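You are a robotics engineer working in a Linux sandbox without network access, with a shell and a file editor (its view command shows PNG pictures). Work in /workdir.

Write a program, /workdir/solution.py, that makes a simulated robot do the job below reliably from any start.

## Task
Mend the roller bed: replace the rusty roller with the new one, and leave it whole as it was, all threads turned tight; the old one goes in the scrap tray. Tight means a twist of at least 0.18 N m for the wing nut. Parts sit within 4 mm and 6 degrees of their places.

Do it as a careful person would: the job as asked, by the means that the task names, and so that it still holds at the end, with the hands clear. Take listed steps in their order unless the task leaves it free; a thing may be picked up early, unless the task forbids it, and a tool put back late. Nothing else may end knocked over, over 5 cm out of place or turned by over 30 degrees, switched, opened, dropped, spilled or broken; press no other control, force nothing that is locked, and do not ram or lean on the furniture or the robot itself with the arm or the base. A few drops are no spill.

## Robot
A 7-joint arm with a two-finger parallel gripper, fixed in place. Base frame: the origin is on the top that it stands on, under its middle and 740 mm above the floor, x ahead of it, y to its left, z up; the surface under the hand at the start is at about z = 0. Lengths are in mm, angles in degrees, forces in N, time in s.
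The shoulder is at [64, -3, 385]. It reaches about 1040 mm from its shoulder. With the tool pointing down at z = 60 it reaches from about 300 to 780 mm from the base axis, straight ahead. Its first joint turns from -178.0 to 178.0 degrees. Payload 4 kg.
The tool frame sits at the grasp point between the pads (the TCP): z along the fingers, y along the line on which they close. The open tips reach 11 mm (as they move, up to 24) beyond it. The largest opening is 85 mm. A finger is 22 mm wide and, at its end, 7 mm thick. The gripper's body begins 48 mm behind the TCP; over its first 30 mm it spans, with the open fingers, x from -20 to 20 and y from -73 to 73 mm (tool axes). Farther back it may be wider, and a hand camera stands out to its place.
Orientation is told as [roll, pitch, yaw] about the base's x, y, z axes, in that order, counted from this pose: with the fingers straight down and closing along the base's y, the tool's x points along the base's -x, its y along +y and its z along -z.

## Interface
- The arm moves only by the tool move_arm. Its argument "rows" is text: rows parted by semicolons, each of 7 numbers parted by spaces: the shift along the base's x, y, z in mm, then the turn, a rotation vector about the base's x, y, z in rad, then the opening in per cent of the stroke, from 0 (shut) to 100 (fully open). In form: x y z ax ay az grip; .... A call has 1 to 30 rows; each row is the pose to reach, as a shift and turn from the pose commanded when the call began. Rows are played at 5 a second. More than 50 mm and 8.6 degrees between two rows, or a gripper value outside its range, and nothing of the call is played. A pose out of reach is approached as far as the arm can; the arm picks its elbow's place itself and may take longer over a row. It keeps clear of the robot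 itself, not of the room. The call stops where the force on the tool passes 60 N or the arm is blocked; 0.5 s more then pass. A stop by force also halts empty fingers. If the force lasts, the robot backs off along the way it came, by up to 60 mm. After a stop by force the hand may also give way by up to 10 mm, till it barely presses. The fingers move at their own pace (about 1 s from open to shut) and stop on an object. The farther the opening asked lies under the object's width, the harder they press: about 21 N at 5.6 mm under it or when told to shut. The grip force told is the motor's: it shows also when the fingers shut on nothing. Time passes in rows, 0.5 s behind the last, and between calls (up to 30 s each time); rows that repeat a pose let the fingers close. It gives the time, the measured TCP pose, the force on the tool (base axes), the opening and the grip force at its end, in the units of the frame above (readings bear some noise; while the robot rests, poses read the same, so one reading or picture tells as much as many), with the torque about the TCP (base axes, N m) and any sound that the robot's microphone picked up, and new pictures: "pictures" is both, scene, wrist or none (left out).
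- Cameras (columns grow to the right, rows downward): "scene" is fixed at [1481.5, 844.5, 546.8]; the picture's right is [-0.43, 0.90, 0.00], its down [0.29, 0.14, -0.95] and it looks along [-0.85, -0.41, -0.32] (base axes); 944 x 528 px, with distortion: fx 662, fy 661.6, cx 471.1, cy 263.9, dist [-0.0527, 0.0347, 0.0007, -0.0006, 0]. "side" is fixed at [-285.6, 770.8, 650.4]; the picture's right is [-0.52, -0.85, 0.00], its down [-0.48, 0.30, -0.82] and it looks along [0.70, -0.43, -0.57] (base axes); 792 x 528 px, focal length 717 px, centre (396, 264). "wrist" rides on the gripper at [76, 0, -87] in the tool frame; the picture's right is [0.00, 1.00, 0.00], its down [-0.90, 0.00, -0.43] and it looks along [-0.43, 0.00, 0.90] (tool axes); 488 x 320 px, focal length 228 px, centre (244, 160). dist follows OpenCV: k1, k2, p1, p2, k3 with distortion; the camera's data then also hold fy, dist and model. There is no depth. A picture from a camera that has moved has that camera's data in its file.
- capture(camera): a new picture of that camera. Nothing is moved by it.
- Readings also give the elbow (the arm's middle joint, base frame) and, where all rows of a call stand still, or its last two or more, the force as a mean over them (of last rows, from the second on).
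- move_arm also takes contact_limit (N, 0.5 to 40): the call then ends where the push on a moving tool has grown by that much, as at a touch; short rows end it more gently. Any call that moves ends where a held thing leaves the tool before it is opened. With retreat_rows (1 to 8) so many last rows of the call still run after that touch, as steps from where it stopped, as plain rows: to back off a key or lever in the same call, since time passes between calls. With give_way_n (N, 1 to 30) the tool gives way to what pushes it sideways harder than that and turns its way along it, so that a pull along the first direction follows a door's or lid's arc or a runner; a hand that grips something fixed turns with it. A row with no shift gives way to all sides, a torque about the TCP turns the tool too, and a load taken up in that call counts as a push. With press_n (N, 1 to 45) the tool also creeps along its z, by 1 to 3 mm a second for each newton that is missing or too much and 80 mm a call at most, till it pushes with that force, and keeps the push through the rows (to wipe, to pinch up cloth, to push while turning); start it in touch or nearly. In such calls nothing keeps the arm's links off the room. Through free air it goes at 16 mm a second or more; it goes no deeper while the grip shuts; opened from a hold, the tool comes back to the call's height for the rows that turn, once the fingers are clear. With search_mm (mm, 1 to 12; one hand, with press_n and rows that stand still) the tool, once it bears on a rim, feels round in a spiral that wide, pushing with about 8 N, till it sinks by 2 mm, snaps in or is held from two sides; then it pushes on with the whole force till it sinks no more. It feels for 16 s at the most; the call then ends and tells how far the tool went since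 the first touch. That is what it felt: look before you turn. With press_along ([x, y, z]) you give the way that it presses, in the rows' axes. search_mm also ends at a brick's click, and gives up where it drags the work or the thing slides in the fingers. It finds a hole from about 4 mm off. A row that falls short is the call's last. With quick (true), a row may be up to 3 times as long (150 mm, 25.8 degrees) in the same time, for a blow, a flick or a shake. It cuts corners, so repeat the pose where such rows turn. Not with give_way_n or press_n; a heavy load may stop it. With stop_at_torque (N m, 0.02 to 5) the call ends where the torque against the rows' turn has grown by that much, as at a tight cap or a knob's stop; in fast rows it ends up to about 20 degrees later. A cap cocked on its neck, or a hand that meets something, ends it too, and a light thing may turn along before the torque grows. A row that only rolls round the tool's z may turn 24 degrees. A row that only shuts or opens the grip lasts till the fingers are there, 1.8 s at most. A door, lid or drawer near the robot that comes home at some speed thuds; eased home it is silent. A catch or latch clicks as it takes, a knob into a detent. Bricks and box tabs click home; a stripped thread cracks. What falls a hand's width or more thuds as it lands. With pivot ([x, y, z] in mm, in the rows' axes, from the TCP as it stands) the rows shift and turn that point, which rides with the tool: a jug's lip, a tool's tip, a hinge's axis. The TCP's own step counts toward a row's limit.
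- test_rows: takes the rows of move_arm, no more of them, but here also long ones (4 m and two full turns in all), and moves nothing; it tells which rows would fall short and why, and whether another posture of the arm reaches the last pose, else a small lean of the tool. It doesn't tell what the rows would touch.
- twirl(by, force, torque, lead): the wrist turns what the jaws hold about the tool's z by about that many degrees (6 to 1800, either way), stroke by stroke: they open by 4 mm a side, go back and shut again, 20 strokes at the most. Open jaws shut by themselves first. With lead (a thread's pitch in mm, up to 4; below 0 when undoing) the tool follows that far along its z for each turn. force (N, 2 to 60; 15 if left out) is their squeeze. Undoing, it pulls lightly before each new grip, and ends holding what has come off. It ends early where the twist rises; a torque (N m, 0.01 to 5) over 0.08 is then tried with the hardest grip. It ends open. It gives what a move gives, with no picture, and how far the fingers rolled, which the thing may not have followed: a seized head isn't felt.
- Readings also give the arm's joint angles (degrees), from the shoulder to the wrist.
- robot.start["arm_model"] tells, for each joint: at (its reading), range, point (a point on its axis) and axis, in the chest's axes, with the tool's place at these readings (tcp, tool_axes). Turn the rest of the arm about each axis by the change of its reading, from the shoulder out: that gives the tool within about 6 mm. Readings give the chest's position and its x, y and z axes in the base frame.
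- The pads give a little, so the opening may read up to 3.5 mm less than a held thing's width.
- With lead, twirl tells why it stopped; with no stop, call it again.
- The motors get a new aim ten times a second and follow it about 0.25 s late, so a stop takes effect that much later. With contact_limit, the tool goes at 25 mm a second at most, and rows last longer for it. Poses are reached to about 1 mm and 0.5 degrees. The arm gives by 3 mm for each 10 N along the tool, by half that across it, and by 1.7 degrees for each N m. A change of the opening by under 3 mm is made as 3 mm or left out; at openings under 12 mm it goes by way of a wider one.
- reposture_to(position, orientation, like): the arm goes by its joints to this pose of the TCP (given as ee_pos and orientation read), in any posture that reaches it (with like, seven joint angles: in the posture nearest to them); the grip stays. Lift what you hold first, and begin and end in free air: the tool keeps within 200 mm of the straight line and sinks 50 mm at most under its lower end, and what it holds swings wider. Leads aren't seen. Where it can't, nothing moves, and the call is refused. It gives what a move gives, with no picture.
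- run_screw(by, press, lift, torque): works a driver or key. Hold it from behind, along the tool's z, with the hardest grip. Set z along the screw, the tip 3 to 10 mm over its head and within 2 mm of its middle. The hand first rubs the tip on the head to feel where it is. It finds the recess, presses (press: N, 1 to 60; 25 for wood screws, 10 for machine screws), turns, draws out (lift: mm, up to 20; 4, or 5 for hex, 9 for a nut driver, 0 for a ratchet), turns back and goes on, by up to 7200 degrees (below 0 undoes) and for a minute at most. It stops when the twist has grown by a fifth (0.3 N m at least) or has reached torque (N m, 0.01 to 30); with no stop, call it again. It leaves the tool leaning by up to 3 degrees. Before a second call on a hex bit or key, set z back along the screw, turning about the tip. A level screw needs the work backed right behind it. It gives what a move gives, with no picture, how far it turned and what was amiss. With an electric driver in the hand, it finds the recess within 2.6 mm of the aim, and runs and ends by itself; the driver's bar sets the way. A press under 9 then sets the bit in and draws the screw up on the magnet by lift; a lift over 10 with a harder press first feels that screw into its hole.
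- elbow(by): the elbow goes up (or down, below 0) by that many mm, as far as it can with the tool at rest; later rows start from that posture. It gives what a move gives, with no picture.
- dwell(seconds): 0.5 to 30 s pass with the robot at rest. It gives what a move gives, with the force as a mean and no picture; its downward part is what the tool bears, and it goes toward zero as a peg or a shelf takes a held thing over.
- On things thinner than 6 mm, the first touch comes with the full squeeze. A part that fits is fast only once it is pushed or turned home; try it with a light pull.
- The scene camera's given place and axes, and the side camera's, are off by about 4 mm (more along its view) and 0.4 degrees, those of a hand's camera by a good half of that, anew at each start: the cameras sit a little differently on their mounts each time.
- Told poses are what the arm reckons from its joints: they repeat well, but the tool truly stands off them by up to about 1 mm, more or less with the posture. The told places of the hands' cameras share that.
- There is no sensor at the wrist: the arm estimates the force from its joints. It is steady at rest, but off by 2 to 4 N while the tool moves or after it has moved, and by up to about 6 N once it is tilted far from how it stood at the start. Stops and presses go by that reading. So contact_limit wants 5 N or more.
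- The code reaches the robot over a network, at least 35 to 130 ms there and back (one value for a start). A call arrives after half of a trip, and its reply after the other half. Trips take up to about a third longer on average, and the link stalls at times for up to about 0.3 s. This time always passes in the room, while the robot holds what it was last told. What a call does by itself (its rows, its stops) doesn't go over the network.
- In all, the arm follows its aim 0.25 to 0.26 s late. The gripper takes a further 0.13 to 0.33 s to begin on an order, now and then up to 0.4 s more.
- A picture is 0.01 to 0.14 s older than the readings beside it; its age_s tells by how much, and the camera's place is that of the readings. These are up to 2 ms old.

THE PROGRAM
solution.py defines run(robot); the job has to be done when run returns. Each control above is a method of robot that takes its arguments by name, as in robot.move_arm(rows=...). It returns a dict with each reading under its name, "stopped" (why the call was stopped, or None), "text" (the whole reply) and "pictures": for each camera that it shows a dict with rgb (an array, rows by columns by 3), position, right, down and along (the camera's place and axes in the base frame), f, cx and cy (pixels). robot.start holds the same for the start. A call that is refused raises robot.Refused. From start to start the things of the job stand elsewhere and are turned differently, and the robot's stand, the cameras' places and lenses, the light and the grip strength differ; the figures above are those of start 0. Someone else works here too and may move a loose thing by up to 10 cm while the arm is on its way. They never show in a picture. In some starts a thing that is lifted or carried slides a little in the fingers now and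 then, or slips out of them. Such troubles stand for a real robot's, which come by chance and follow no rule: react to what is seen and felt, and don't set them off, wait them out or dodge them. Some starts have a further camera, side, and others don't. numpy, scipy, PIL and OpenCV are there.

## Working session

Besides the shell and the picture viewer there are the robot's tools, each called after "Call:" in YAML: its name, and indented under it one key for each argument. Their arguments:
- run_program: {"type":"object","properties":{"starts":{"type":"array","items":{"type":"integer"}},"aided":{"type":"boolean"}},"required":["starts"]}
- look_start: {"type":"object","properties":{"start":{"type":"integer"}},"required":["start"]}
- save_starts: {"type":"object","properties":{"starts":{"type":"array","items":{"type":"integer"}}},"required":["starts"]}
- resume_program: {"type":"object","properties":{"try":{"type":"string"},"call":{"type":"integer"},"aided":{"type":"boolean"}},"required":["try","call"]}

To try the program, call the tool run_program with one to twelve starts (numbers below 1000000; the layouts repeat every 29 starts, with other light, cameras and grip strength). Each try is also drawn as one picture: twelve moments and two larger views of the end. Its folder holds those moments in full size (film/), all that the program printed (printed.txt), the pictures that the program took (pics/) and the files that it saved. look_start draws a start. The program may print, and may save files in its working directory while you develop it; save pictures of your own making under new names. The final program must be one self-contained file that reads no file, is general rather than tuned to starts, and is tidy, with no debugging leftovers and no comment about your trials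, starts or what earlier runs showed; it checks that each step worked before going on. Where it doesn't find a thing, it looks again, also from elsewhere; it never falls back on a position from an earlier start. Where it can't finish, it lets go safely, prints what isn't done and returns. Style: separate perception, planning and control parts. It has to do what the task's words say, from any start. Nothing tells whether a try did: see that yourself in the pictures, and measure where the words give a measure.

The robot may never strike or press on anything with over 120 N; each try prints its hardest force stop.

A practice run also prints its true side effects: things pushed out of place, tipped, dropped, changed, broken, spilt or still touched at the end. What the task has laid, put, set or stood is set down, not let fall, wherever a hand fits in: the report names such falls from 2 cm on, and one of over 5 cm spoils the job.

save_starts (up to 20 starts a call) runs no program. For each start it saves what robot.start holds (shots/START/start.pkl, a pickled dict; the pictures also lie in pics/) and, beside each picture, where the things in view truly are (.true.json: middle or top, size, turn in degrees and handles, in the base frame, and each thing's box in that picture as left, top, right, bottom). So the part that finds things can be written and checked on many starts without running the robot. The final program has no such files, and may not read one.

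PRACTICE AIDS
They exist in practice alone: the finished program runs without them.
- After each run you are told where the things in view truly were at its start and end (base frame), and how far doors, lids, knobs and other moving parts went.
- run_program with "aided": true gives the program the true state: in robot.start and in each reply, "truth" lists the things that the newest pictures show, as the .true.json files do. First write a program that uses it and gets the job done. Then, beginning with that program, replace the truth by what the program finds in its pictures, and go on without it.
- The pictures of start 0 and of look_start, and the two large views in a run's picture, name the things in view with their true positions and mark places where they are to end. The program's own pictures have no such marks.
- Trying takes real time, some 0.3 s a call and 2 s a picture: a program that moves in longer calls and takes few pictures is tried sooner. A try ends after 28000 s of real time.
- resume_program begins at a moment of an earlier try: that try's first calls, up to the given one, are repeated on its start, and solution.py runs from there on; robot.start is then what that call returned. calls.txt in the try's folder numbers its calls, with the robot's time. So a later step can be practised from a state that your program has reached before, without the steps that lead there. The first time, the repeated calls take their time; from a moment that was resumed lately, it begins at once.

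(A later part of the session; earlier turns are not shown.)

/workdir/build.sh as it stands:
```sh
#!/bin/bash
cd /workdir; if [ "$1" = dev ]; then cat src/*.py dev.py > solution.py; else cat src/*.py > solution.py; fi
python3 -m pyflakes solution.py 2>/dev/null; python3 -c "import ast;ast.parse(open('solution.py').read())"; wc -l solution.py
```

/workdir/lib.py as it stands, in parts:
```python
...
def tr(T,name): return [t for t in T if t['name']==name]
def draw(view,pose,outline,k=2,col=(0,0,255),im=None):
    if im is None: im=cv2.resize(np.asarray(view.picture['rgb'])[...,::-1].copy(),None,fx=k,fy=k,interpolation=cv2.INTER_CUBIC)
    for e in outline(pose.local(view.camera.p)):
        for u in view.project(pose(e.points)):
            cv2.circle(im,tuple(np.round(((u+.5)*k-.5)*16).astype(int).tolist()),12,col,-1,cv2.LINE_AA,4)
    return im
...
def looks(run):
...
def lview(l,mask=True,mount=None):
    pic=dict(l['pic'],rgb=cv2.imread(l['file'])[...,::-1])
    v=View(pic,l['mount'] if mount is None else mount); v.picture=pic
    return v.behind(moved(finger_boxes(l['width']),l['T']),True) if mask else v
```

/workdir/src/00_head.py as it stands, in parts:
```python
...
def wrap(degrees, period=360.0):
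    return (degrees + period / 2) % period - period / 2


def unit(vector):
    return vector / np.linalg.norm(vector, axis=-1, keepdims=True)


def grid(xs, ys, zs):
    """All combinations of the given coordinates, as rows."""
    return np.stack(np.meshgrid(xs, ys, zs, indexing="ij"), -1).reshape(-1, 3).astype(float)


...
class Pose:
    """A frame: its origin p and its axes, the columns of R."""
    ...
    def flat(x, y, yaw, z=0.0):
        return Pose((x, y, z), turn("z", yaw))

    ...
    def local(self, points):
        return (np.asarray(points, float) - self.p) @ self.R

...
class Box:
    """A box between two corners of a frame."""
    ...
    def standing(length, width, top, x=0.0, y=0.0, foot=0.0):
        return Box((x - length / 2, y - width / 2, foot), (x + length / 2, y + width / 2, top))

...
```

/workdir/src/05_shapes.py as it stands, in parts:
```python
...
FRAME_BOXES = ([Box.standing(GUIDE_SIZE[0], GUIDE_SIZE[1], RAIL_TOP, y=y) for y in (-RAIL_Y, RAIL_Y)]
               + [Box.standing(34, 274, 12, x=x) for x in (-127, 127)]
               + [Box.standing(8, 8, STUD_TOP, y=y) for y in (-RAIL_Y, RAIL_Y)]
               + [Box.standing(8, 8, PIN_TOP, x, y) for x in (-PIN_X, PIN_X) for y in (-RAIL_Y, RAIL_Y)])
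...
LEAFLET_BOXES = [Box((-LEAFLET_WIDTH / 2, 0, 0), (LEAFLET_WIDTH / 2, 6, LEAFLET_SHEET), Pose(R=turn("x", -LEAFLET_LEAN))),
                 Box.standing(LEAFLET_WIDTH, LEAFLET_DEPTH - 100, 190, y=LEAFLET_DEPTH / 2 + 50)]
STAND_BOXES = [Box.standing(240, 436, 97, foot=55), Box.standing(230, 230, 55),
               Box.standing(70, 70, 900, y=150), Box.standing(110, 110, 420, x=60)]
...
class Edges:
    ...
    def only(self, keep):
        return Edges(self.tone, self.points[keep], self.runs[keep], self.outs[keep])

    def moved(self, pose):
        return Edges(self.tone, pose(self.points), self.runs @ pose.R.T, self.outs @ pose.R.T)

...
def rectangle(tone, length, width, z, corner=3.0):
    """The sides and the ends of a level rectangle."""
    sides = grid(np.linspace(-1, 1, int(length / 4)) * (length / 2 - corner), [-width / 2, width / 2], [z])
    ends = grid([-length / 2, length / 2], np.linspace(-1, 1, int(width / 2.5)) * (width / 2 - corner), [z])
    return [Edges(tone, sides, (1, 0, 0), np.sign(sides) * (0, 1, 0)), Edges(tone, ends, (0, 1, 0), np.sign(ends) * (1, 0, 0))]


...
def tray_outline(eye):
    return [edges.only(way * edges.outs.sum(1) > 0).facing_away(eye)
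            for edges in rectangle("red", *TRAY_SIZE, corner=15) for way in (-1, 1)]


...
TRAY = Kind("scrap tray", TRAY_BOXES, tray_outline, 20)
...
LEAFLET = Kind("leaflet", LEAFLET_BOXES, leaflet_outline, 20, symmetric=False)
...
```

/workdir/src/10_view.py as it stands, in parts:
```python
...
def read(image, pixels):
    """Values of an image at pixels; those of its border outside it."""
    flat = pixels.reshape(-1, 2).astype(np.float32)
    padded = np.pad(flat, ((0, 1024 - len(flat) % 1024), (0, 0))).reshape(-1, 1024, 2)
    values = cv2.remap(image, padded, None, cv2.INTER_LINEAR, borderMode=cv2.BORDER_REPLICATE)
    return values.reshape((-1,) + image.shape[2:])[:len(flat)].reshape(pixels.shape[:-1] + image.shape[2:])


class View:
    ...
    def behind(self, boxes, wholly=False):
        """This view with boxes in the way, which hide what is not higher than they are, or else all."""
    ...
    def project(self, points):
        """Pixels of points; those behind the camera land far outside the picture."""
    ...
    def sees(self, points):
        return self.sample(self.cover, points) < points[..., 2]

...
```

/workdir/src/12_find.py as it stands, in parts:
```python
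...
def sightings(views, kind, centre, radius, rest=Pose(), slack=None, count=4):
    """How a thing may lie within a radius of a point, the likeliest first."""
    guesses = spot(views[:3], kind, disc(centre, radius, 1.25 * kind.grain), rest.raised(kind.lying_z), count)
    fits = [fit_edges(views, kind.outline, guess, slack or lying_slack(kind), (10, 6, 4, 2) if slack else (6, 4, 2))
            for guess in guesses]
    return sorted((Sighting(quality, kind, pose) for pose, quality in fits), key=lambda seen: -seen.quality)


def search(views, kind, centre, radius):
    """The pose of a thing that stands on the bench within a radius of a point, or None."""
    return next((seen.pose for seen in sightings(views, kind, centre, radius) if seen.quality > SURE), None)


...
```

```bash
cd /workdir; cat dev.py dev_topple.py dev_drop.py; cat lib.py | head -60; cat logs.py ed.py
```

```text
# ---- development logging ----
import time as _time, pickle as _pickle, traceback as _tb
np.set_printoptions(precision=1, suppress=True, linewidth=220)
_L = open('log.txt', 'w'); _C = open('all.txt', 'w'); _S = dict(depth=0, n=0, job=None, looks=[], ev=[])
def _log(*a): print('  ' * _S['depth'] + ' '.join(str(x) for x in a), file=_L, flush=True)
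def _p(p):
    if p is None or p is False: return str(p)
    return '%s%s' % (p.p, Rotation.from_matrix(p.R).as_euler('xyz', degrees=True))
def _h(h): return 'None' if h is None else '%s%s' % (h.p, Rotation.from_matrix(TOOL_DOWN.T @ turn('z', 180) @ h.R).as_rotvec(degrees=True))
_note = Arm.note
def _note2(self, r):
    _note(self, r); _S['n'] += 1
    print('#%d t%.1f' % (_S['n'] - 1, r['t']), _p(self.pose), 'aim', _p(getattr(self, 'aim', None)), 'F', r['force'], 'T', r['wrist_torque'], 'w', self.width, np.array(r['joint angles']).round(), (r['stopped'] or '')[:60], file=_C, flush=True)
    if _S['n'] > 1 and (r['stopped'] or r.get('sounds') or r.get('sound')):
        _log('#%d t%.0f' % (_S['n'] - 1, r['t']), self.pose.p, 'F', r['force'], 'Tz', self.twist, 'w', self.width, (r['stopped'] or '')[:110], r.get('sounds') or r.get('sound') or '')
Arm.note = _note2
_play = Arm.play
def _play2(self, *a, **k):
    r = _play(self, *a, **k)
    if not r and not self.reading['stopped']: _log('SHORT #%d' % (_S['n'] - 1), _p(self.pose), self.reading['text'][:420].replace('\n', ' | '))
    return r
Arm.play = _play2
_look = Arm.look
def _look2(self):
    v = _look(self); w = _S['job'].worker
    _S['looks'].append(dict(n=_S['n'] - 1, pic={k: x for k, x in self.reading['pictures']['wrist'].items() if k != 'rgb'}, mount=self.mount, tool=(self.pose.p, self.pose.R), width=self.width,
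        truth=self.reading.get('truth'), held=w.held and w.held.kind.name, hold=w.held and (w.hold.p, w.hold.R)))
    return v
Arm.look = _look2
def _true(kind, pose):
    T = _S['job'].arm.reading.get('truth') or []
    name = {'bridge': 'gauge bridge'}.get(kind.name, kind.name)
    if kind.upright: kind, pose = kind.upright, pose @ kind.standing
    T = [t for t in T if t['name'] == name]
    if not T or pose is None: return ''
    c = pose((0, 0, 0 if kind.round else kind.boxes[0].high[2] / 2))
    t = min(T, key=lambda t: np.linalg.norm(c - t['centre']))
    return 'ERR %s yaw %.1f tilt %s' % (c - t['centre'], wrap(pose.yaw - t['yaw'] - (0 if kind in (NUT, GUIDE) else 90), 180), t['tilt'])
def _wrap(cls, name, show=None):
    f = getattr(cls, name)
    def g(self, *a, **k):
        th = [x for x in a if isinstance(x, Thing)]
        _log('>', name, th[0].kind.name if th else '', '#%d' % (_S['n'] - 1)); _S['depth'] += 1
        if name in ('locate', 'stand_up', 'draw_free'): _S['ev'].append('%s %s #%d' % (name, th[0].kind.name, _S['n'] - 1))
        if name == 'back_off': _S['ev'].append('back #%d' % (_S['n'] - 1))
        _S['q'] = 0
        try:
            r = f(self, *a, **k)
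            if show: _log('=', show(self, r, *a))
            return r
        except Exception as e:
            _log('!', repr(e)); raise
        finally: _S['depth'] -= 1
    setattr(cls, name, g)
def _after(cls, name, show):
    f = getattr(cls, name)
    def g(self, *a, **k):
        _S['q'] = 0; r = f(self, *a, **k); _log(name, '#%d' % (_S['n'] - 1), show(self, r, *a)); return r
    setattr(cls, name, g)
_fit = fit_edges
def fit_edges(*a, **k):
    r = _fit(*a, **k); _S['q'] = max(r[1], _S.get('q', 0)); return r
_after(Worker, 'inspect', lambda s, r: '%s q%.2f %s %s' % (r, _S['q'], _h(s.hold), _true(s.held.kind, s.arm.pose @ s.hold)))
_after(Worker, 'still_there', lambda s, r, t, g, d: '%s q%.2f %s %s' % (r, _S['q'], _p(g.pose), _true(t.kind, g.pose)))
_wrap(Worker, 'see_again', lambda s, r, t: 'q%.2f %s %s' % (_S['q'], t.seat and _p(t.seat.inverse() @ r), _true(t.kind, r)))
_after(NutTurner, 'rises', lambda s, r: '%s %s' % (r, s.arm.pose.p))
_after(NutTurner, 'grip', lambda s, r: '%s w%s' % (s.arm.pose.p - s.nut.seat.p, s.arm.width))
for _n in ('take', 'park', 'let_go', 'lift', 'stand_up', 'back_off', 'draw_free'): _wrap(Worker, _n)
_unflip = Arm.unflip_wrist
def _unflip2(self):
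    _S['ev'].append('UNFLIP #%d' % (_S['n'] - 1)); _unflip(self)
Arm.unflip_wrist = _unflip2
_wrap(Worker, 'insert', lambda s, r, *a: r)
_wrap(Worker, 'locate', lambda s, r, t: '%s %s %s' % ('TOPPLED' if t.kind.upright else '', _p(t.pose), _true(t.kind, t.pose)))
for _n in ('undo', 'put_on', 'tighten', 'felt_on_stud', 'reach', 'bring'): _wrap(NutTurner, _n, lambda s, r: r)
for _n in ('remove', 'scrap', 'fit', 'fasten', 'lay_in_tray'): _wrap(Job, _n)
_wrap(Job, 'survey', lambda s, r: '%s mount %s\n' % (_p(s.world.bed), s.arm.mount) + '\n'.join('    %s %s -> %s' % (t.kind.name, _p(t.pose), _p(t.parking)) for t in s.world.things))
_ch = Worker.check_hold
def _ch2(self):
    try: _ch(self)
    except Lost as e:
        _S['ev'].append('DROP %s #%d z%.0f' % (str(e)[4:16], _S['n'] - 1, self.arm.pose.p[2])); raise
Worker.check_hold = _ch2
def run(robot):
    _S['job'] = Job(robot)
    try: _S['job'].run()
    except Exception: print(_tb.format_exc()[-700:])
    print('; '.join(_S['ev']), 'calls', _S['n'], 't', _S['job'].arm.reading['t'])
    _pickle.dump(_S['looks'], open('looks.pkl', 'wb'))

# ---- induced topples (development) ----
_R = np.random.default_rng(); _T = dict(count={})
_let = Worker.let_go
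def _let2(self, spare=10.0):
    th, arm = self.held, self.arm
    pose = self.held_pose
    if th.kind.name in WHICH and not th.kind.upright and pose.p[2] < 15 and _T['count'].get(th, 0) < MOST and _R.random() < CHANCE:
        riding, obs = Solids(self.riding()), self.world.obstacles(th)
        opts = []
        for h in (40, 55, 70):
            up = arm.aim.raised(h)
            for a in _R.permutation([-64, 64]):
                t = up.swung(pose.p + (0, 0, h + 12), Rotation.from_rotvec(np.radians(a) * pose.R[:, 0]).as_matrix())
                if read(self.world.bench.distance_map(self.world.bench.top), self.world.bench.cells(pose.p - 80 * (t.R[:, 2] * (1, 1, 0)) * -1)) > 40 and strain(t) < np.inf and strain(t.raised(60)) < np.inf and all(riding.gap(q, obs) > 8 for q in line(up, t) + [t.raised(60)]): opts.append((up, t))
        if opts:
            _T['count'][th] = _T['count'].get(th, 0) + 1
            up, t = opts[0]
            arm.move(up)
            for k in (.25, .5, .75, 1): arm.move(up.toward(t, k)); arm.raise_elbow(35)
            low = min(b.points()[:, 2].min() for b in moved(self.riding(), t)); t = t.raised(1 - low) if riding.gap(t.raised(1 - low), obs) > 0 else t
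            arm.move(t); arm.set_opening(th.kind.width + 25); arm.move(t.raised(70)); arm.move(within_reach(up.raised(60)))
            self.release(); th.pose = pose; _S['ev'].append('TOPPLE')
            raise Lost(th)
    return _let(self, spare)
Worker.let_go = _let2

# ---- induced drops (development) ----
_R = np.random.default_rng(); _D = dict(left=None, who=None, count={})
_follow = Arm.follow
def _follow2(self, poses, **k):
    w = _S['job'].worker; poses = list(poses)
    if w.held is None or 'stop_at_torque' in k:
        if w.held is None: _D['who'] = None
        return _follow(self, poses, **k)
    if _D['who'] is not w.held:
        _D['who'] = w.held; n = _D['count'].get(w.held, 0)
        _D['left'] = _R.uniform(0, 400) if _R.random() < CHANCE and n < MOST and w.held.kind.name in WHICH else 1e9
    at = self.aim
    for i, p in enumerate(poses):
        d = at.distance(p)
        if d > _D['left']:
            _follow(self, poses[:i] + [at.toward(p, _D['left'] / d)], **k)
            _D['count'][w.held] = _D['count'].get(w.held, 0) + 1; _D['left'] = 1e9
            self.opening = self.width + 14
            rest = poses[i:i + 3]; rest = rest if rest[-1].p[2] >= self.aim.p[2] - 1 else [self.aim]
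            _follow(self, rest); self.play([self.STILL] * 2); self.set_opening(0)
            return False
        _D['left'] -= d; at = p
    return _follow(self, poses, **k)
Arm.follow = _follow2
import glob,pickle,numpy as np,cv2,time,util,mont
exec(''.join(open(f).read() for f in sorted(glob.glob('/workdir/src/*.py'))),globals())
def surveys():
    for f in sorted(glob.glob('/workdir/runs/01[34]_start*/survey.pkl')):
        yield int(f.split('start')[1].split('/')[0]),pickle.load(open(f,'rb'))
def tr(T,name): return [t for t in T if t['name']==name]
def draw(view,pose,outline,k=2,col=(0,0,255),im=None):
    if im is None: im=cv2.resize(np.asarray(view.picture['rgb'])[...,::-1].copy(),None,fx=k,fy=k,interpolation=cv2.INTER_CUBIC)
    for e in outline(pose.local(view.camera.p)):
        for u in view.project(pose(e.points)):
            cv2.circle(im,tuple(np.round(((u+.5)*k-.5)*16).astype(int).tolist()),12,col,-1,cv2.LINE_AA,4)
    return im
def sview(d,mount=np.zeros(6)):
    T=tool_pose(d['reading'])
    return View(d['pic'],mount).behind(moved(finger_boxes(d['reading']['gripper_width']),T),True)
import os
def fitted():
    if os.path.exists('/workdir/v/fitted.pkl'): F=pickle.load(open('/workdir/v/fitted.pkl','rb'))
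    else: F={}
    for i,S in surveys():
        if i not in F:
            vs=[sview(d) for d in S['data']]
            r1,q1=fit_edges(vs[:1],bed_outline,spot_bed(vs[:1])[0],(10,10,0,0,0,5))
            p,q=fit_edges(vs,bed_outline,r1,(5,5,1,.2,.2,2),mount_slack=(2.5,2.5,2.5,.3,.3,.3))
            F[i]=(p.p,p.R,vs[0].mount); pickle.dump(F,open('/workdir/v/fitted.pkl','wb'))
        T=util.load(i)[1]+[t for d in S['data'] for t in d['truth']]; p=Pose(*F[i][:2])
        if p.local(tr(T,'rusty roller')[0]['centre'])[0]<0: p=p@Pose.flat(0,0,180)
        yield i,S,[sview(d,F[i][2]) for d in S['data']],p,T
def looks(run):
    d=glob.glob('/workdir/runs/%s*'%run)[0]
    L=pickle.load(open(d+'/looks.pkl','rb'))
    F=sorted(glob.glob(d+'/pics/*_wrist.png'),key=lambda f:int(os.path.basename(f).split('_')[0]))
    F=[f for f in F if not os.path.basename(f).startswith('000')]
    F=F[len(F)-len(L):] if len(F)>len(L) else F
    for l,f in zip(L,F):
        l['file']=f; l['T']=Pose(*l['tool'])
    return {l['n']:l for l in L}
def lview(l,mask=True,mount=None):
    pic=dict(l['pic'],rgb=cv2.imread(l['file'])[...,::-1])
    v=View(pic,l['mount'] if mount is None else mount); v.picture=pic
    return v.behind(moved(finger_boxes(l['width']),l['T']),True) if mask else v
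import re,numpy as np,glob
def calls(run):
    R=[]
    for l in open(glob.glob('/workdir/runs/%s*'%run)[0]+'/all.txt'):
        a=[np.array(x.replace(',',' ').split(),float) for x in re.findall(r'\[([^\]]*)\]',l)]
        if len(a)<7: continue
        R.append(dict(n=int(l.split()[0][1:]),t=float(l.split()[1][1:]),p=a[0],o=a[1],aim=a[2],F=a[4],T=a[5],j=a[6],w=float(re.search(r' w (\S+)',l)[1]),stop=l.split(']')[-1].strip()))
    return R
def sub(f,a,b):
    f='/workdir/src/'+f if not f.endswith('dev.py') else f
    s=open(f).read(); assert s.count(a)==1,(f,a,s.count(a)); open(f,'w').write(s.replace(a,b))
def between(f,start,end,new):
    f='/workdir/src/'+f if not f.endswith('dev.py') else f
    s=open(f).read(); a=s.index(start); b=s.index(end,a+1) if end else len(s); open(f,'w').write(s[:a]+new+s[b:])
```

```bash
cd /workdir; ./build.sh dev
```

```text
2176 solution.py
```

Call:
run_program:
  starts: [26,27,28,31,32,33]
  aided: true

```text
start 26: the program ran to its end; ended at 1018 s after 585 calls; force stops 0; side effects: none; picture: runs/033_start26/film.png
truly, at the start (base frame, mm): roller middle [342.0, 229.0, 47.0], turned 45.0 degrees; roller middle [387.0, 274.0, 47.0], turned 45.0 degrees; new roller middle [276.0, 418.0, 19.0], turned 158.0 degrees; roller middle [478.0, 365.0, 47.0], turned 45.0 degrees; side guide middle [477.0, 230.0, 68.0], turned 45.0 degrees; side guide middle [343.0, 364.0, 68.0], turned 45.0 degrees; gauge bridge middle [410.0, 297.0, 97.0], turned 45.0 degrees; wing nut middle [477.0, 230.0, 123.0], turned 45.0 degrees; wing nut middle [343.0, 364.0, 123.0], turned 45.0 degrees; rusty roller middle [433.0, 320.0, 47.0], turned 45.0 degrees; bed scrap top [652.0, 588.0, 4.0], turned 18.0 degrees
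truly, at the end (base frame, mm): roller middle [342.0, 229.0, 47.0], turned 45.0 degrees; roller middle [387.0, 274.0, 47.0], turned 45.0 degrees; new roller middle [432.0, 320.0, 47.0], turned -135.0 degrees; roller middle [478.0, 365.0, 47.0], turned 45.0 degrees; side guide middle [478.0, 230.0, 68.0], turned 45.0 degrees; side guide middle [344.0, 365.0, 68.0], turned 45.0 degrees; gauge bridge middle [410.0, 298.0, 97.0], turned 45.0 degrees; wing nut middle [477.0, 230.0, 123.0], turned -135.0 degrees; wing nut middle [343.0, 364.0, 123.0], turned -52.0 degrees; rusty roller middle [691.0, 600.0, 23.0], turned 17.0 degrees; bed scrap top [652.0, 588.0, 4.0], turned 17.0 degrees; leaflet middle [98.0, 507.0, 133.0], turned 50.0 degrees
The roller bed is mended.
back #263; locate rusty roller #264; back #299; locate side guide #300; back #383; locate wing nut #384; back #583 calls 586 t 1017.7

start 27: the program ran to its end; ended at 954 s after 526 calls; force stops 0; side effects: none; picture: runs/033_start27/film.png
truly, at the start (base frame, mm): roller middle [307.0, 335.0, 47.0], turned 45.0 degrees; roller middle [352.0, 380.0, 47.0], turned 45.0 degrees; new roller middle [257.0, 274.0, 19.0], turned -132.0 degrees; roller middle [443.0, 471.0, 47.0], turned 45.0 degrees; side guide middle [442.0, 336.0, 68.0], turned 45.0 degrees; side guide middle [308.0, 470.0, 68.0], turned 45.0 degrees; gauge bridge middle [375.0, 403.0, 97.0], turned 45.0 degrees; wing nut middle [442.0, 336.0, 123.0], turned 45.0 degrees; wing nut middle [307.0, 470.0, 123.0], turned 45.0 degrees; rusty roller middle [397.0, 426.0, 47.0], turned 45.0 degrees; bed scrap top [542.0, 659.0, 4.0], turned 14.0 degrees; leaflet middle [103.0, 565.0, 133.0], turned 54.0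 degrees
truly, at the end (base frame, mm): roller middle [307.0, 335.0, 47.0], turned 45.0 degrees; roller middle [352.0, 380.0, 47.0], turned 45.0 degrees; new roller middle [397.0, 426.0, 47.0], turned -135.0 degrees; roller middle [443.0, 471.0, 47.0], turned 45.0 degrees; side guide middle [443.0, 337.0, 68.0], turned 45.0 degrees; side guide middle [307.0, 471.0, 68.0], turned 45.0 degrees; gauge bridge middle [375.0, 403.0, 97.0], turned 45.0 degrees; wing nut middle [442.0, 336.0, 123.0], turned -117.0 degrees; wing nut middle [308.0, 470.0, 123.0], turned 109.0 degrees; rusty roller middle [543.0, 661.0, 23.0], turned 14.0 degrees; bed scrap top [542.0, 659.0, 4.0], turned 14.0 degrees; leaflet middle [103.0, 565.0, 133.0], turned 54.0 degrees; scrap tray middle [542.0, 659.0, 20.0], turned 14.0 degrees
The roller bed is mended.
back #524 calls 527 t 953.8

start 28: the program ran to its end; ended at 907 s after 521 calls; force stops 0; side effects: none; picture: runs/033_start28/film.png
truly, at the start (base frame, mm): roller middle [546.0, 380.0, 47.0], turned 180.0 degrees; roller middle [482.0, 380.0, 47.0], turned 180.0 degrees; new roller middle [683.0, 360.0, 27.0], turned 180.0 degrees; roller middle [354.0, 380.0, 47.0], turned 180.0 degrees; side guide middle [450.0, 475.0, 68.0], turned -180.0 degrees; side guide middle [450.0, 285.0, 68.0], turned -180.0 degrees; gauge bridge middle [450.0, 380.0, 97.0], turned -180.0 degrees; wing nut middle [450.0, 475.0, 123.0], turned -180.0 degrees; wing nut middle [450.0, 285.0, 123.0], turned -180.0 degrees; rusty roller middle [418.0, 380.0, 47.0], turned 180.0 degrees; bed scrap top [167.0, 325.0, 4.0], turned 170.0 degrees; scrap tray middle [167.0, 325.0, 20.0], turned 170.0 degrees
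truly, at the end (base frame, mm): roller middle [546.0, 380.0, 47.0], turned 180.0 degrees; roller middle [482.0, 380.0, 47.0], turned 180.0 degrees; new roller middle [418.0, 381.0, 47.0], turned -180.0 degrees; roller middle [354.0, 380.0, 47.0], turned 180.0 degrees; side guide middle [451.0, 475.0, 68.0], turned -180.0 degrees; side guide middle [450.0, 285.0, 68.0], turned 180.0 degrees; gauge bridge middle [450.0, 380.0, 97.0], turned 180.0 degrees; wing nut middle [450.0, 475.0, 123.0], turned -78.0 degrees; wing nut middle [450.0, 285.0, 123.0], turned -96.0 degrees; rusty roller middle [165.0, 327.0, 23.0], turned 170.0 degrees; bed scrap top [167.0, 325.0, 4.0], turned 170.0 degrees; scrap tray middle [167.0, 325.0, 20.0], turned 170.0 degrees; leaflet middle [551.0, 94.0, 133.0], turned 173.0 degrees
The roller bed is mended.
back #519 calls 522 t 907.0

start 31: the program ran to its end; ended at 928 s after 519 calls; force stops 0; side effects: none; picture: runs/033_start31/film.png
truly, at the start (base frame, mm): roller middle [655.0, -188.0, 47.0], turned 135.0 degrees; roller middle [610.0, -143.0, 47.0], turned 135.0 degrees; new roller middle [737.0, -298.0, 27.0], turned 135.0 degrees; roller middle [519.0, -52.0, 47.0], turned 135.0 degrees; side guide middle [654.0, -53.0, 68.0], turned 135.0 degrees; side guide middle [520.0, -187.0, 68.0], turned 135.0 degrees; gauge bridge middle [587.0, -120.0, 97.0], turned 135.0 degrees; wing nut middle [654.0, -53.0, 123.0], turned 135.0 degrees; wing nut middle [520.0, -187.0, 123.0], turned 135.0 degrees; rusty roller middle [564.0, -97.0, 47.0], turned 135.0 degrees; bed scrap top [323.0, 165.0, 4.0], turned 134.0 degrees; scrap tray middle [323.0, 165.0, 20.0], turned 134.0 degrees
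truly, at the end (base frame, mm): roller middle [655.0, -188.0, 47.0], turned 135.0 degrees; roller middle [610.0, -143.0, 47.0], turned 135.0 degrees; new roller middle [566.0, -97.0, 47.0], turned 135.0 degrees; roller middle [519.0, -52.0, 47.0], turned 135.0 degrees; side guide middle [655.0, -52.0, 68.0], turned 135.0 degrees; side guide middle [520.0, -187.0, 68.0], turned 135.0 degrees; gauge bridge middle [587.0, -121.0, 97.0], turned 135.0 degrees; wing nut middle [654.0, -53.0, 123.0], turned -139.0 degrees; wing nut middle [520.0, -187.0, 123.0], turned -162.0 degrees; rusty roller middle [321.0, 165.0, 23.0], turned 134.0 degrees; bed scrap top [323.0, 165.0, 4.0], turned 134.0 degrees; leaflet middle [327.0, -231.0, 133.0], turned 142.0 degrees
The roller bed is mended.
back #517 calls 520 t 927.5

start 32: the program ran to its end; ended at 1028 s after 577 calls; force stops 0; side effects: none; picture: runs/033_start32/film.png
truly, at the start (base frame, mm): roller middle [342.0, 300.0, 47.0], turned 45.0 degrees; roller middle [387.0, 345.0, 47.0], turned 45.0 degrees; new roller middle [232.0, 217.0, 27.0], turned 45.0 degrees; roller middle [478.0, 436.0, 47.0], turned 45.0 degrees; side guide middle [477.0, 301.0, 68.0], turned 45.0 degrees; side guide middle [343.0, 435.0, 68.0], turned 45.0 degrees; gauge bridge middle [410.0, 368.0, 97.0], turned 45.0 degrees; wing nut middle [477.0, 301.0, 123.0], turned 45.0 degrees; wing nut middle [343.0, 435.0, 123.0], turned 45.0 degrees; rusty roller middle [433.0, 390.0, 47.0], turned 45.0 degrees; bed scrap top [597.0, 575.0, 4.0], turned 33.0 degrees
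truly, at the end (base frame, mm): roller middle [342.0, 300.0, 47.0], turned 45.0 degrees; roller middle [387.0, 345.0, 47.0], turned 45.0 degrees; new roller middle [434.0, 390.0, 47.0], turned 45.0 degrees; roller middle [478.0, 436.0, 47.0], turned 45.0 degrees; side guide middle [478.0, 302.0, 68.0], turned 45.0 degrees; side guide middle [343.0, 436.0, 68.0], turned 45.0 degrees; gauge bridge middle [411.0, 368.0, 97.0], turned 45.0 degrees; wing nut middle [477.0, 301.0, 123.0], turned -103.0 degrees; wing nut middle [343.0, 435.0, 123.0], turned 111.0 degrees; rusty roller middle [596.0, 576.0, 23.0], turned 33.0 degrees; bed scrap top [597.0, 575.0, 4.0], turned 33.0 degrees; leaflet middle [252.0, 656.0, 133.0], turned 44.0 degrees; scrap tray middle [597.0, 575.0, 20.0], turned 33.0 degrees
The roller bed is mended.
DROP wing nut is  #470 z165; back #470; locate wing nut #472; back #575 calls 578 t 1028.3

start 33: the program ran to its end; ended at 725 s after 457 calls; force stops 0; side effects: none; picture: runs/033_start33/film.png
truly, at the start (base frame, mm): roller middle [546.0, 380.0, 47.0], turned 180.0 degrees; roller middle [482.0, 380.0, 47.0], turned 180.0 degrees; new roller middle [683.0, 360.0, 27.0], turned 180.0 degrees; roller middle [354.0, 380.0, 47.0], turned 180.0 degrees; side guide middle [450.0, 475.0, 68.0], turned -180.0 degrees; side guide middle [450.0, 285.0, 68.0], turned -180.0 degrees; gauge bridge middle [450.0, 380.0, 97.0], turned -180.0 degrees; wing nut middle [450.0, 475.0, 123.0], turned -180.0 degrees; wing nut middle [450.0, 285.0, 123.0], turned -180.0 degrees; rusty roller middle [418.0, 380.0, 47.0], turned 180.0 degrees; bed scrap top [130.0, 292.0, 4.0], turned 151.0 degrees; leaflet middle [533.0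, 64.0, 133.0], turned -177.0 degrees
truly, at the end (base frame, mm): roller middle [546.0, 380.0, 47.0], turned 180.0 degrees; roller middle [482.0, 380.0, 47.0], turned 180.0 degrees; new roller middle [683.0, 360.0, 27.0], turned 180.0 degrees; roller middle [354.0, 380.0, 47.0], turned 180.0 degrees; side guide middle [115.0, 493.0, 14.0], turned -172.0 degrees; side guide middle [451.0, 196.0, 14.0], turned -180.0 degrees; gauge bridge middle [266.0, 373.0, 15.0], turned -180.0 degrees; wing nut middle [378.0, 541.0, 11.0], turned -90.0 degrees; wing nut middle [273.0, 155.0, 11.0], turned 157.0 degrees; rusty roller middle [714.0, 212.0, 19.0], turned 75.0 degrees; bed scrap top [127.0, 288.0, 4.0], turned 151.0 degrees; leaflet middle [533.0, 64.0, 133.0], turned -177.0 degrees
Stopped: the rusty roller could not be laid in the tray. Not done: lay the rusty roller in the scrap tray; fit the new roller; put back a side guide; put back a side guide; put back the bridge; turn a wing nut on and tight; turn a wing nut on and tight.
back #265; back #286; back #306; back #326; back #346; back #366; back #386; back #406; back #426; back #446; back #455 calls 458 t 724.5
```

```bash
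cd /workdir; grep -n "" runs/033_start33/log.txt | sed -n '1,16p'; grep -n "> scrap" runs/033_start33/log.txt | head -3; awk '/> scrap/{f=1} f' runs/033_start33/log.txt | head -70 | cut -c1-220
```

```text
1:> survey  #0
2:  = [449.7 379.4  -0.4][0.  0.  0.2] mount [-0.4  2.7 -1.5  0.4 -0.  -0.2]
3:    wing nut [449.9 284.4 111.6][0.  0.  0.2] -> [273.7 155.4   0. ][0.  0.  0.2]
4:    wing nut [449.4 474.4 111.6][0.  0.  0.2] -> [377.7 539.4   0. ][ 0.   0.  90.2]
5:    side guide [449.9 284.4  53.6][0.  0.  0.2] -> [449.7 195.4   0. ][0.  0.  0.2]
6:    side guide [449.4 474.4  53.6][0.  0.  0.2] -> [113.7 491.4   0. ][0.  0.  7.7]
7:    bridge [449.7 379.4  81.6][ 0.   0.  90.2] -> [265.7 371.4   0. ][ 0.   0.  90.2]
8:    rusty roller [417.7 379.4  46.6][ 0.   0.  90.2] -> None
9:    leaflet [528.3 158.5   0.2][   0.     0.  -177.1] -> None
10:    scrap tray [117.8 265.5   0. ][ 0.   0.  61.4] -> None
11:    new roller [683.  360.2  25.4][-0.   0.3 90.1] -> None
12:    roller rest [682.3 359.7  -0.1][ 0.   0.  90.1] -> None
13:> remove wing nut #18
14:  > undo  #18
15:    > reach  #18
16:      grip #25 [-0.   0.6 26. ] w16.8
104:> scrap rusty roller #256
119:> scrap rusty roller #275
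135:> scrap rusty roller #295
> scrap rusty roller #256
  > take rusty roller #256
    still_there #259 True q0.00 [417.7 379.4  46.6][ 0.   0.  90.2] ERR [-0.3 -0.6 -0.4] yaw 0.2 tilt 0
    still_there #261 True q0.00 [417.7 379.4  46.6][ 0.   0.  90.2] ERR [-0.3 -0.6 -0.4] yaw 0.2 tilt 0
    inspect #263 True q0.87 [-4.1 -0.2 10.2][-0.1  0.1  0.3] ERR [ 0.2 -0.8 -1.3] yaw 0.4 tilt 0
    > lift  #263
      inspect #265 True q0.89 [-4.1 -0.3  9.4][-0.1  0.7  0.3] ERR [ 0.3 -0.9 -0.6] yaw 0.4 tilt 0
  > lay_in_tray rusty roller #265
    ! Setback('the rusty roller could not be laid in the tray')
  ! Setback('the rusty roller could not be laid in the tray')
> back_off  #265
> park  #266
  inspect #270 True q0.93 [-4.1  0.7  9. ][-0.1  0.2 -0. ] ERR [-0.6  0.  -0.2] yaw 0.2 tilt 1
  inspect #273 True q0.95 [-3.8  1.1  9.9][-0.1 -0.3  0.1] ERR [-0.3 -0.8 -0.9] yaw 0.3 tilt 0
  > let_go  #273
> scrap rusty roller #275
  > take rusty roller #275
    still_there #279 True q1.00 [714.1 208.8  18. ][  0.   -0.1 -14.7] ERR [-0.9 -1.2 -1. ] yaw 0.3 tilt 8
    still_there #282 True q0.88 [713.9 209.1  17.8][  0.   -0.3 -14.7] ERR [-1.1 -0.9 -1.2] yaw 0.3 tilt 8
    inspect #284 True q0.93 [-4.8  0.6 10.7][-0.2 -0.2  0.1] ERR [-0.2 -0.7 -1. ] yaw 0.3 tilt 8
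    > lift  #284
      inspect #286 True q0.96 [-5.2  0.9 10.4][-0.2  0.6  0.1] ERR [-1.7 -0.1 -0.5] yaw 0.3 tilt 7
  > lay_in_tray rusty roller #286
    ! Setback('the rusty roller could not be laid in the tray')
  ! Setback('the rusty roller could not be laid in the tray')
> back_off  #286
> park  #287
  inspect #290 True q0.91 [-4.7  1.2  9.6][-0.2  0.7  0.1] ERR [-0.5 -0.9  0.5] yaw 0.3 tilt 8
  #292 t502 [718.7 211.9  28.7] F [-1.0, 0.7, -0.7] Tz 0.09 w 37.2 stopped in row 2: the force on the tool changed by as much as was asked; the commanded pose now lies on the ro 
  inspect #293 True q0.94 [-4.9  1.2 10.3][-0.2  0.7  0. ] ERR [-1.3 -1.1 -0.5] yaw 0.2 tilt 8
  > let_go  #293
> scrap rusty roller #295
  > take rusty roller #295
    still_there #299 True q1.00 [714.1 211.9  17.4][ -0.   -0.1 -14.5] ERR [-0.9 -1.1 -1.6] yaw 0.5 tilt 8
    still_there #302 True q0.90 [714.1 212.1  17.9][ -0.   -0.7 -14.5] ERR [-0.9 -0.9 -1.1] yaw 0.5 tilt 8
    inspect #304 True q0.95 [-4.4  0.7  9.4][-0.  -1.  -0.1] ERR [-1.  -0.8 -0.8] yaw 0.5 tilt 9
    > lift  #304
      inspect #306 True q0.90 [-4.8  0.7  8.8][ 0.   0.2 -0.2] ERR [-0.5 -0.1  0.2] yaw 0.4 tilt 9
  > lay_in_tray rusty roller #306
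    ! Setback('the rusty roller could not be laid in the tray')
  ! Setback('the rusty roller could not be laid in the tray')
> back_off  #306
> park  #307
  inspect #310 True q0.93 [-4.7  1.   8.8][ 0.   0.5 -0.2] ERR [-0.9 -0.8 -0.2] yaw 0.4 tilt 9
  inspect #313 True q1.00 [-4.7  0.9  9.6][0.  0.1 0. ] ERR [-1.3 -0.8 -1.1] yaw 0.6 tilt 9
  > let_go  #313
> scrap rusty roller #315
  > take rusty roller #315
    still_there #319 True q0.99 [714.2 212.2  17.9][  0.   -0.1 -14.5] ERR [-0.8 -0.8 -1.1] yaw 0.5 tilt 8
    still_there #322 True q0.90 [714.  212.3  17.6][  0.   -0.2 -14.5] ERR [-1.  -0.7 -1.4] yaw 0.5 tilt 8
    inspect #324 True q1.00 [-4.5  0.9 10.4][ 0.  -0.3  0. ] ERR [-1.3 -0.5 -1.1] yaw 0.5 tilt 8
    > lift  #324
      inspect #326 True q0.91 [-4.6  0.9 10.2][-0.   0.1  0. ] ERR [-0.9 -0.4 -0.7] yaw 0.5 tilt 8
  > lay_in_tray rusty roller #326
    ! Setback('the rusty roller could not be laid in the tray')
  ! Setback('the rusty roller could not be laid in the tray')
> back_off  #326
> park  #327
  inspect #330 True q0.87 [-4.6  0.9  9.4][-0.  -0.1 -0. ] ERR [-1.  -0.2 -0.3] yaw 0.5 tilt 8
  inspect #333 True q0.95 [-4.7  0.9  9.8][-0.  -0.2  0.1] ERR [-0.6 -0.5 -0.5] yaw 0.6 tilt 8
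  > let_go  #333
> scrap rusty roller #335
  > take rusty roller #335
    still_there #339 True q0.97 [714.4 211.3  17.6][ -0.   -0.2 -14.4] ERR [-0.6 -0.7 -1.4] yaw 0.6 tilt 8
    still_there #342 True q0.91 [714.7 211.6  18.2][  0.   -0.6 -14.5] ERR [-0.3 -0.4 -0.8] yaw 0.5 tilt 8
    inspect #344 True q0.95 [-3.7  0.7  9.9][ 0.1 -0.4  0.2] ERR [-0.5 -0.1 -0.7] yaw 0.7 tilt 8
    > lift  #344
      inspect #346 True q0.91 [-4.1  0.8  9.9][0.1 0.5 0.1] ERR [-1.  -0.1 -1. ] yaw 0.6 tilt 8
  > lay_in_tray rusty roller #346
    ! Setback('the rusty roller could not be laid in the tray')
```

View /workdir/runs/033_start33/film.png

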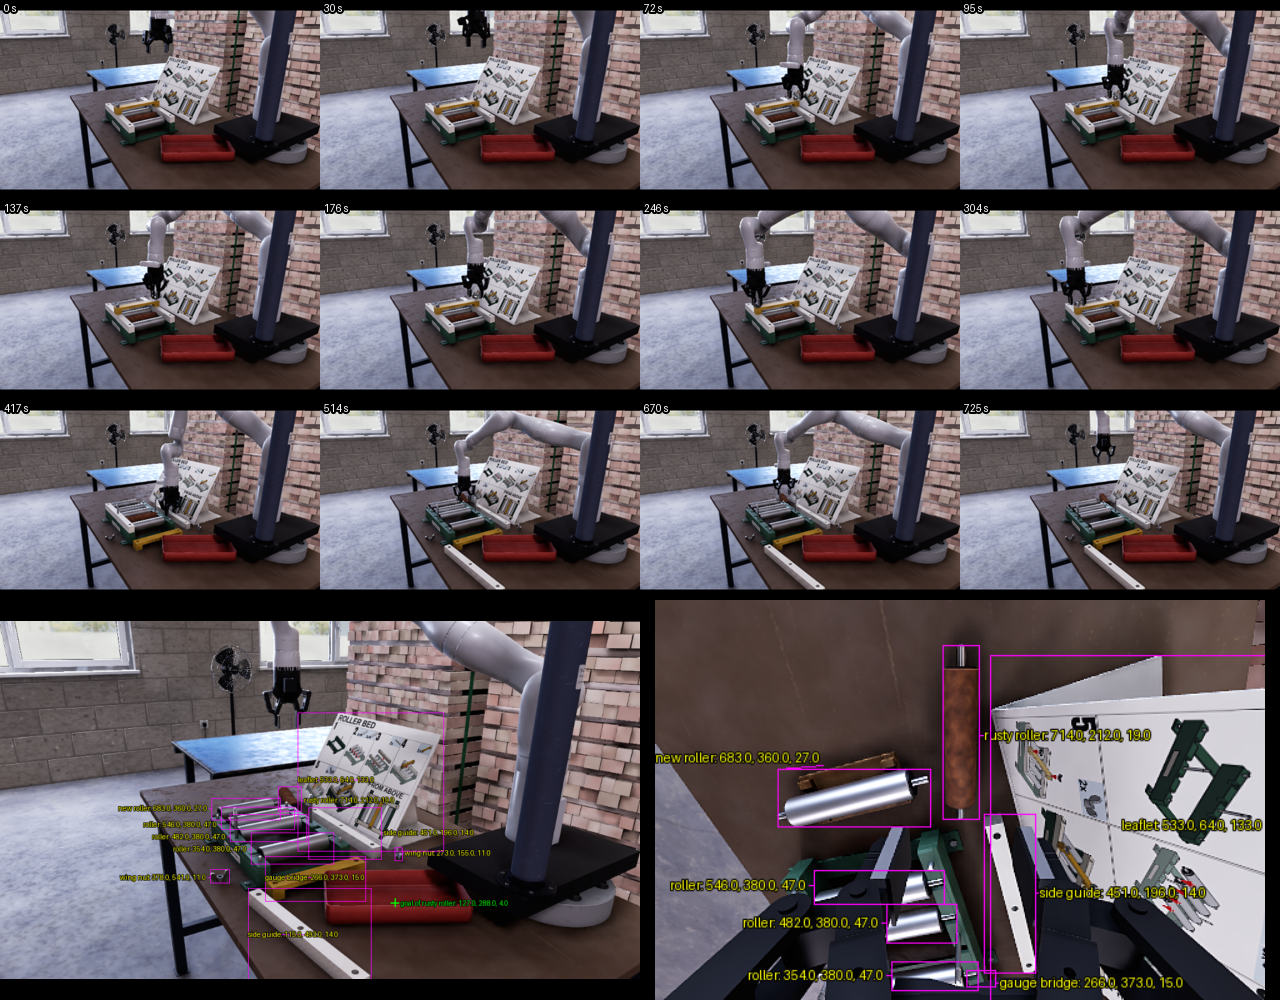

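```bash
cd /workdir; cat > t24.py <<'E'
from lib import *
import sys
L=looks(sys.argv[1]); ks=sorted(L)[:6]
print(ks)
ims=[]
for k in ks:
    v=lview(L[k]); 
    im=draw(v,Pose.flat(117.8,265.5,61.4),tray_outline,k=1.3)
    im=draw(v,Pose.flat(130,292,61),tray_outline,k=1.3,col=(0,255,0),im=im)
    ims.append(im)
cv2.imwrite('v/a.png',np.vstack([np.hstack(ims[i:i+2]) for i in (0,2,4)]))
E
python3 t24.py 033_start33
```

```text
[4, 7, 10, 13, 16, 18]
```

View /workdir/v/a.png

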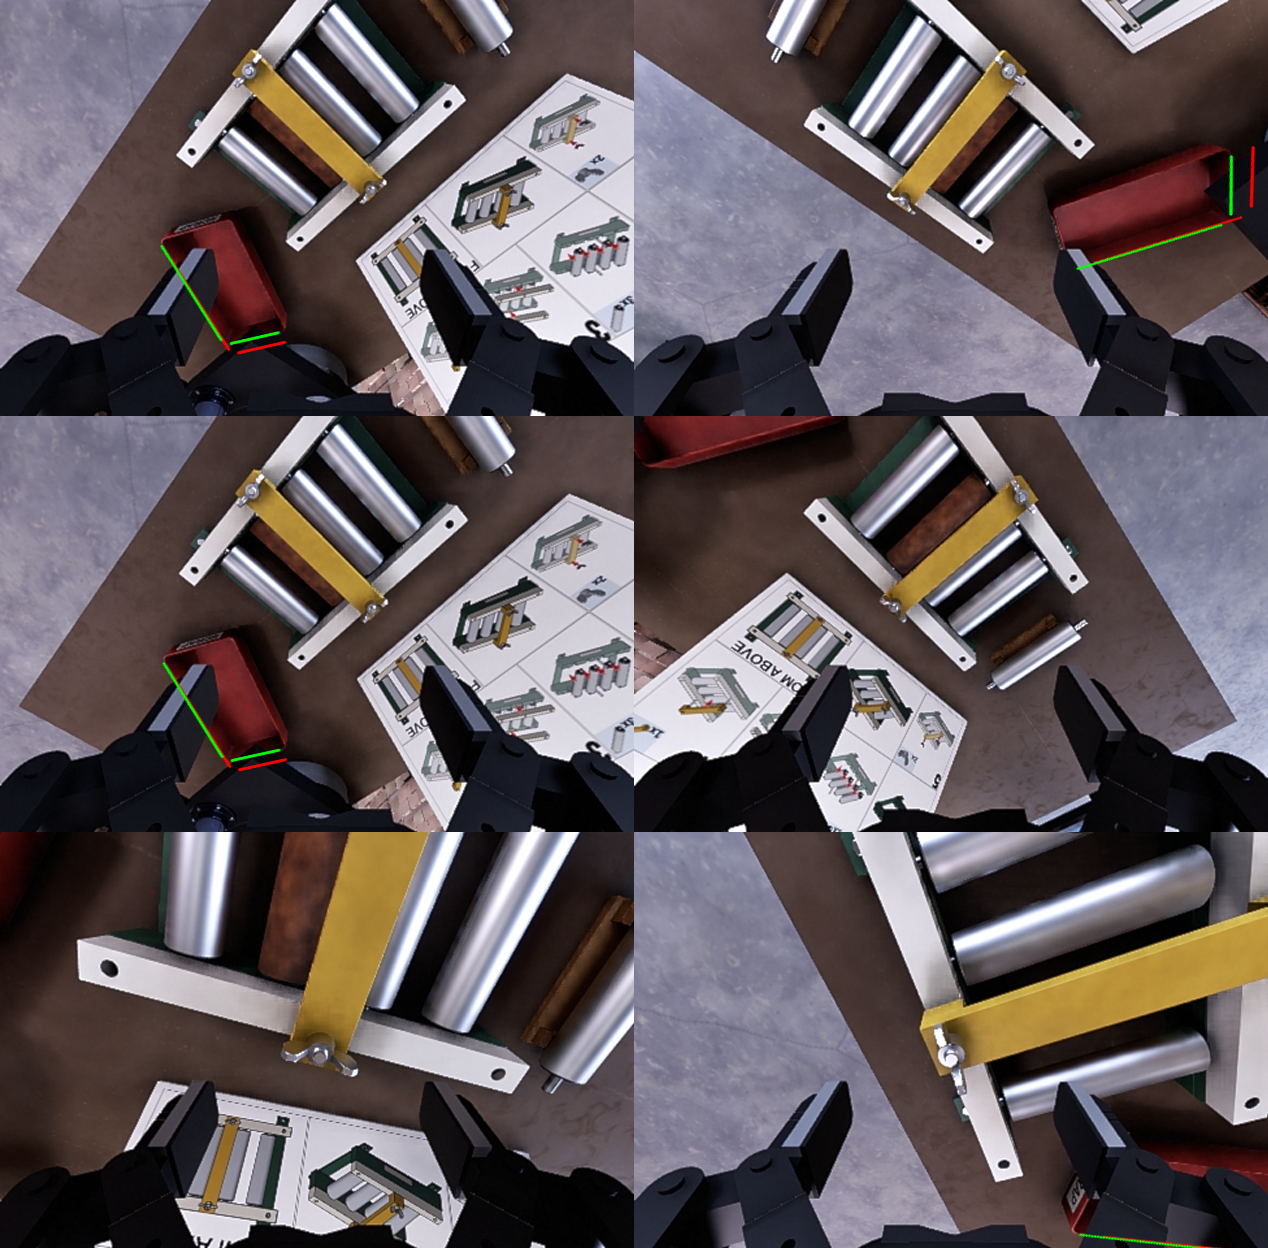

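```bash
cd /workdir; cat > t25.py <<'E'
from lib import *
import sys,re
def surveysets():
    seen=set()
    for d in sorted(glob.glob('runs/0[2-9]*_start*'))[::-1]:
        st=int(d.split('start')[1])
        if st in seen or not os.path.exists(d+'/looks.pkl') or not os.path.exists(d+'/log.txt'): continue
        log=open(d+'/log.txt').read()
        m=re.search(r'> survey  #0\n(?:.*\n)*?  = \[(.*?)\]\[(.*?)\] mount \[(.*?)\]',log); e=re.search(r'> remove wing nut #(\d+)',log)
        if not m or not e: continue
        p,o,mount=[np.array(x.split(),float) for x in m.groups()]
        L=looks(d[5:]); ks=[k for k in sorted(L) if k<=int(e[1])]
        T=[t for k in L for t in (L[k]['truth'] or [])]
        if not T: continue
        seen.add(st)
        yield d,st,Pose.flat(p[0],p[1],o[2],p[2]),[lview(L[k],mount=mount) for k in ks[1:]],T
if __name__=='__main__':
  for d,st,bed,views,T in surveysets():
    known=STAND_BOXES+moved(FRAME_BOXES+[Box.standing(300,214,82)],bed)
    lf=search([v.behind(known) for v in views],LEAFLET,bed.p,460)
    if lf: known+=moved(LEAFLET_BOXES,lf)
    s=sightings([v.behind(known) for v in views],TRAY,bed.p,560)
    t=tr(T,'bed scrap')[0]; tp=Pose.flat(*(t.get('centre') or t['top'])[:2],t['yaw']+90)
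    print(d[5:],len(views),[ '%.2f %s %.1f'%(x.quality,tp.local(x.pose.p)[:2].round(1),wrap(x.pose.yaw-tp.yaw,180)) for x in s[:2]])
E
python3 t25.py
```

```text
033_start33 5 ['1.00 [29.2  2.2] 0.6', '0.87 [-2.2  1.8] 0.7']
033_start32 5 ['1.00 [ 1.1 -1.5] -0.1', '0.36 [ 1.3 57.1] -0.2']
033_start31 5 ['1.00 [0.7 1.7] 0.3', '0.49 [154.    3.2] 1.2']
033_start28 5 ['0.99 [-2.1 -0.1] -0.4', '0.48 [63.3 64.5] 89.9']
033_start27 5 ['1.00 [1.4 1.6] -0.0', '0.55 [ 65.8 -56.4] 89.7']
033_start26 5 ['1.00 [-0.2  1.6] -0.6', '0.29 [-236.7  438.9] -63.4']
032_start25 5 ['1.00 [0.2 3.1] 0.0', '0.91 [61.2  3.2] 0.1']
032_start24 5 ['1.00 [-0.2  0.1] -0.2', '0.52 [ 64.9 -43.2] 89.5']
032_start19 5 ['1.00 [1.1 0.6] 0.1', '0.46 [65.7 65.5] -89.5']
031_start23 5 ['1.00 [-1.6  0.8] 0.4', '0.25 [-284.6  444.7] -64.8']
031_start22 5 ['1.00 [-0.4  0.1] -0.3', '0.30 [-0.4 56.9] -0.1']
031_start21 5 ['0.93 [1.7 0.2] 0.8', '0.46 [ 0.9 52.2] 1.1']
030_start20 5 ['1.00 [-0.1 -0.1] 0.3', '0.24 [ 76.1 480.2] 71.5']
029_start18 5 ['1.00 [-0.3  1.6] 0.1', '0.38 [ 64.8 -48.3] -89.9']
029_start17 5 ['1.00 [-2.1  2.5] 0.3', '0.20 [112.2  59.4] 42.0']
029_start16 5 ['0.91 [-0.4  1.1] -0.2', '0.33 [ 64.6 -59.8] 89.8']
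028_start8 5 ['1.00 [-1.1  0.6] 0.7', '0.25 [-495.1  497.1] -53.8']
028_start7 5 ['1.00 [0.2 0.4] 0.3', '0.43 [64.9 65.4] -89.6']
028_start15 5 ['1.00 [0.1 1. ] -0.2', '0.54 [ 65.9 -49. ] -89.8']
028_start14 5 ['1.00 [0.4 1.5] 0.5', '0.16 [ 65.9 -60.3] -89.6']
028_start13 5 ['1.00 [ 0.2 -0.9] -0.2', '0.20 [61.4 -1.3] -0.2']
028_start12 5 ['1.00 [-0.2  0.9] -0.0', '0.34 [ -7.5 367.8] -89.0']
028_start11 5 ['1.00 [0.2 0.4] -0.5', '0.07 [-182.1  401.3] -75.6']
028_start10 5 ['0.99 [-1.1 -0.5] -0.7', '0.45 [ 65.6 -40.6] -89.2']
026_start6 5 ['1.00 [-0.3  0.1] 0.0', '0.10 [-178.9  350.1] -83.6']
026_start1 5 ['0.75 [-2.2 -1.3] -0.1', '0.55 [ 62.6 -57.4] 88.2']
026_start0 5 ['0.99 [ 0.4 -0.1] -0.0', '0.43 [ 67. -46.] -89.6']
025_start9 7 ['0.42 [42.5  0.8] -0.4', '0.20 [ 65.7 509.3] 71.0']
025_start4 5 ['1.00 [-4.5  0.1] 0.3', '0.97 [90.4  0.6] 0.1']
025_start3 5 ['1.00 [1.7 0.5] -0.1', '0.35 [ 1.9 57.3] -0.3']
024_start5 5 ['1.00 [-1.2  0.1] -0.6', '0.30 [-37.6   0.3] -0.5']
021_start2 5 ['1.00 [-0.   2.5] 0.2', '0.49 [143.3   3.6] 0.8']
```

```bash
cd /workdir; cat > t24.py <<'E'
from t25 import *
ims=[]
def out(eye):
    rim=tray_outline(eye)
    foot=[e.only(np.sum(unit(eye - e.points) * e.outs, 1) >= 0.03) for e in rectangle("red",260,130,0,corner=15)]
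    return rim+foot
for d,st,bed,views,T in surveysets():
    if st not in (33,28,31,25,4,7): continue
    t=tr(T,'bed scrap')[0]; tp=Pose.flat(*(t.get('centre') or t['top'])[:2],t['yaw']+90)
    v=max(views[:3],key=lambda v:v.sees(tp(grid(np.linspace(-130,130,9),np.linspace(-65,65,5),[0,40]))).mean())
    im=draw(v,tp,lambda e:[x.only(np.arange(len(x.points))%4==0) for x in out(e)],k=3,col=(0,255,0))
    c=(v.project(tp.p)*3).astype(int); x=np.clip(c[0]-320,0,im.shape[1]-640); y=np.clip(c[1]-220,0,im.shape[0]-440)
    ims.append(im[y:y+440,x:x+640])
cv2.imwrite('v/a.png',np.vstack([np.hstack(ims[i:i+2]) for i in (0,2,4)]))
E
python3 t24.py
```

```text
(no output)
```

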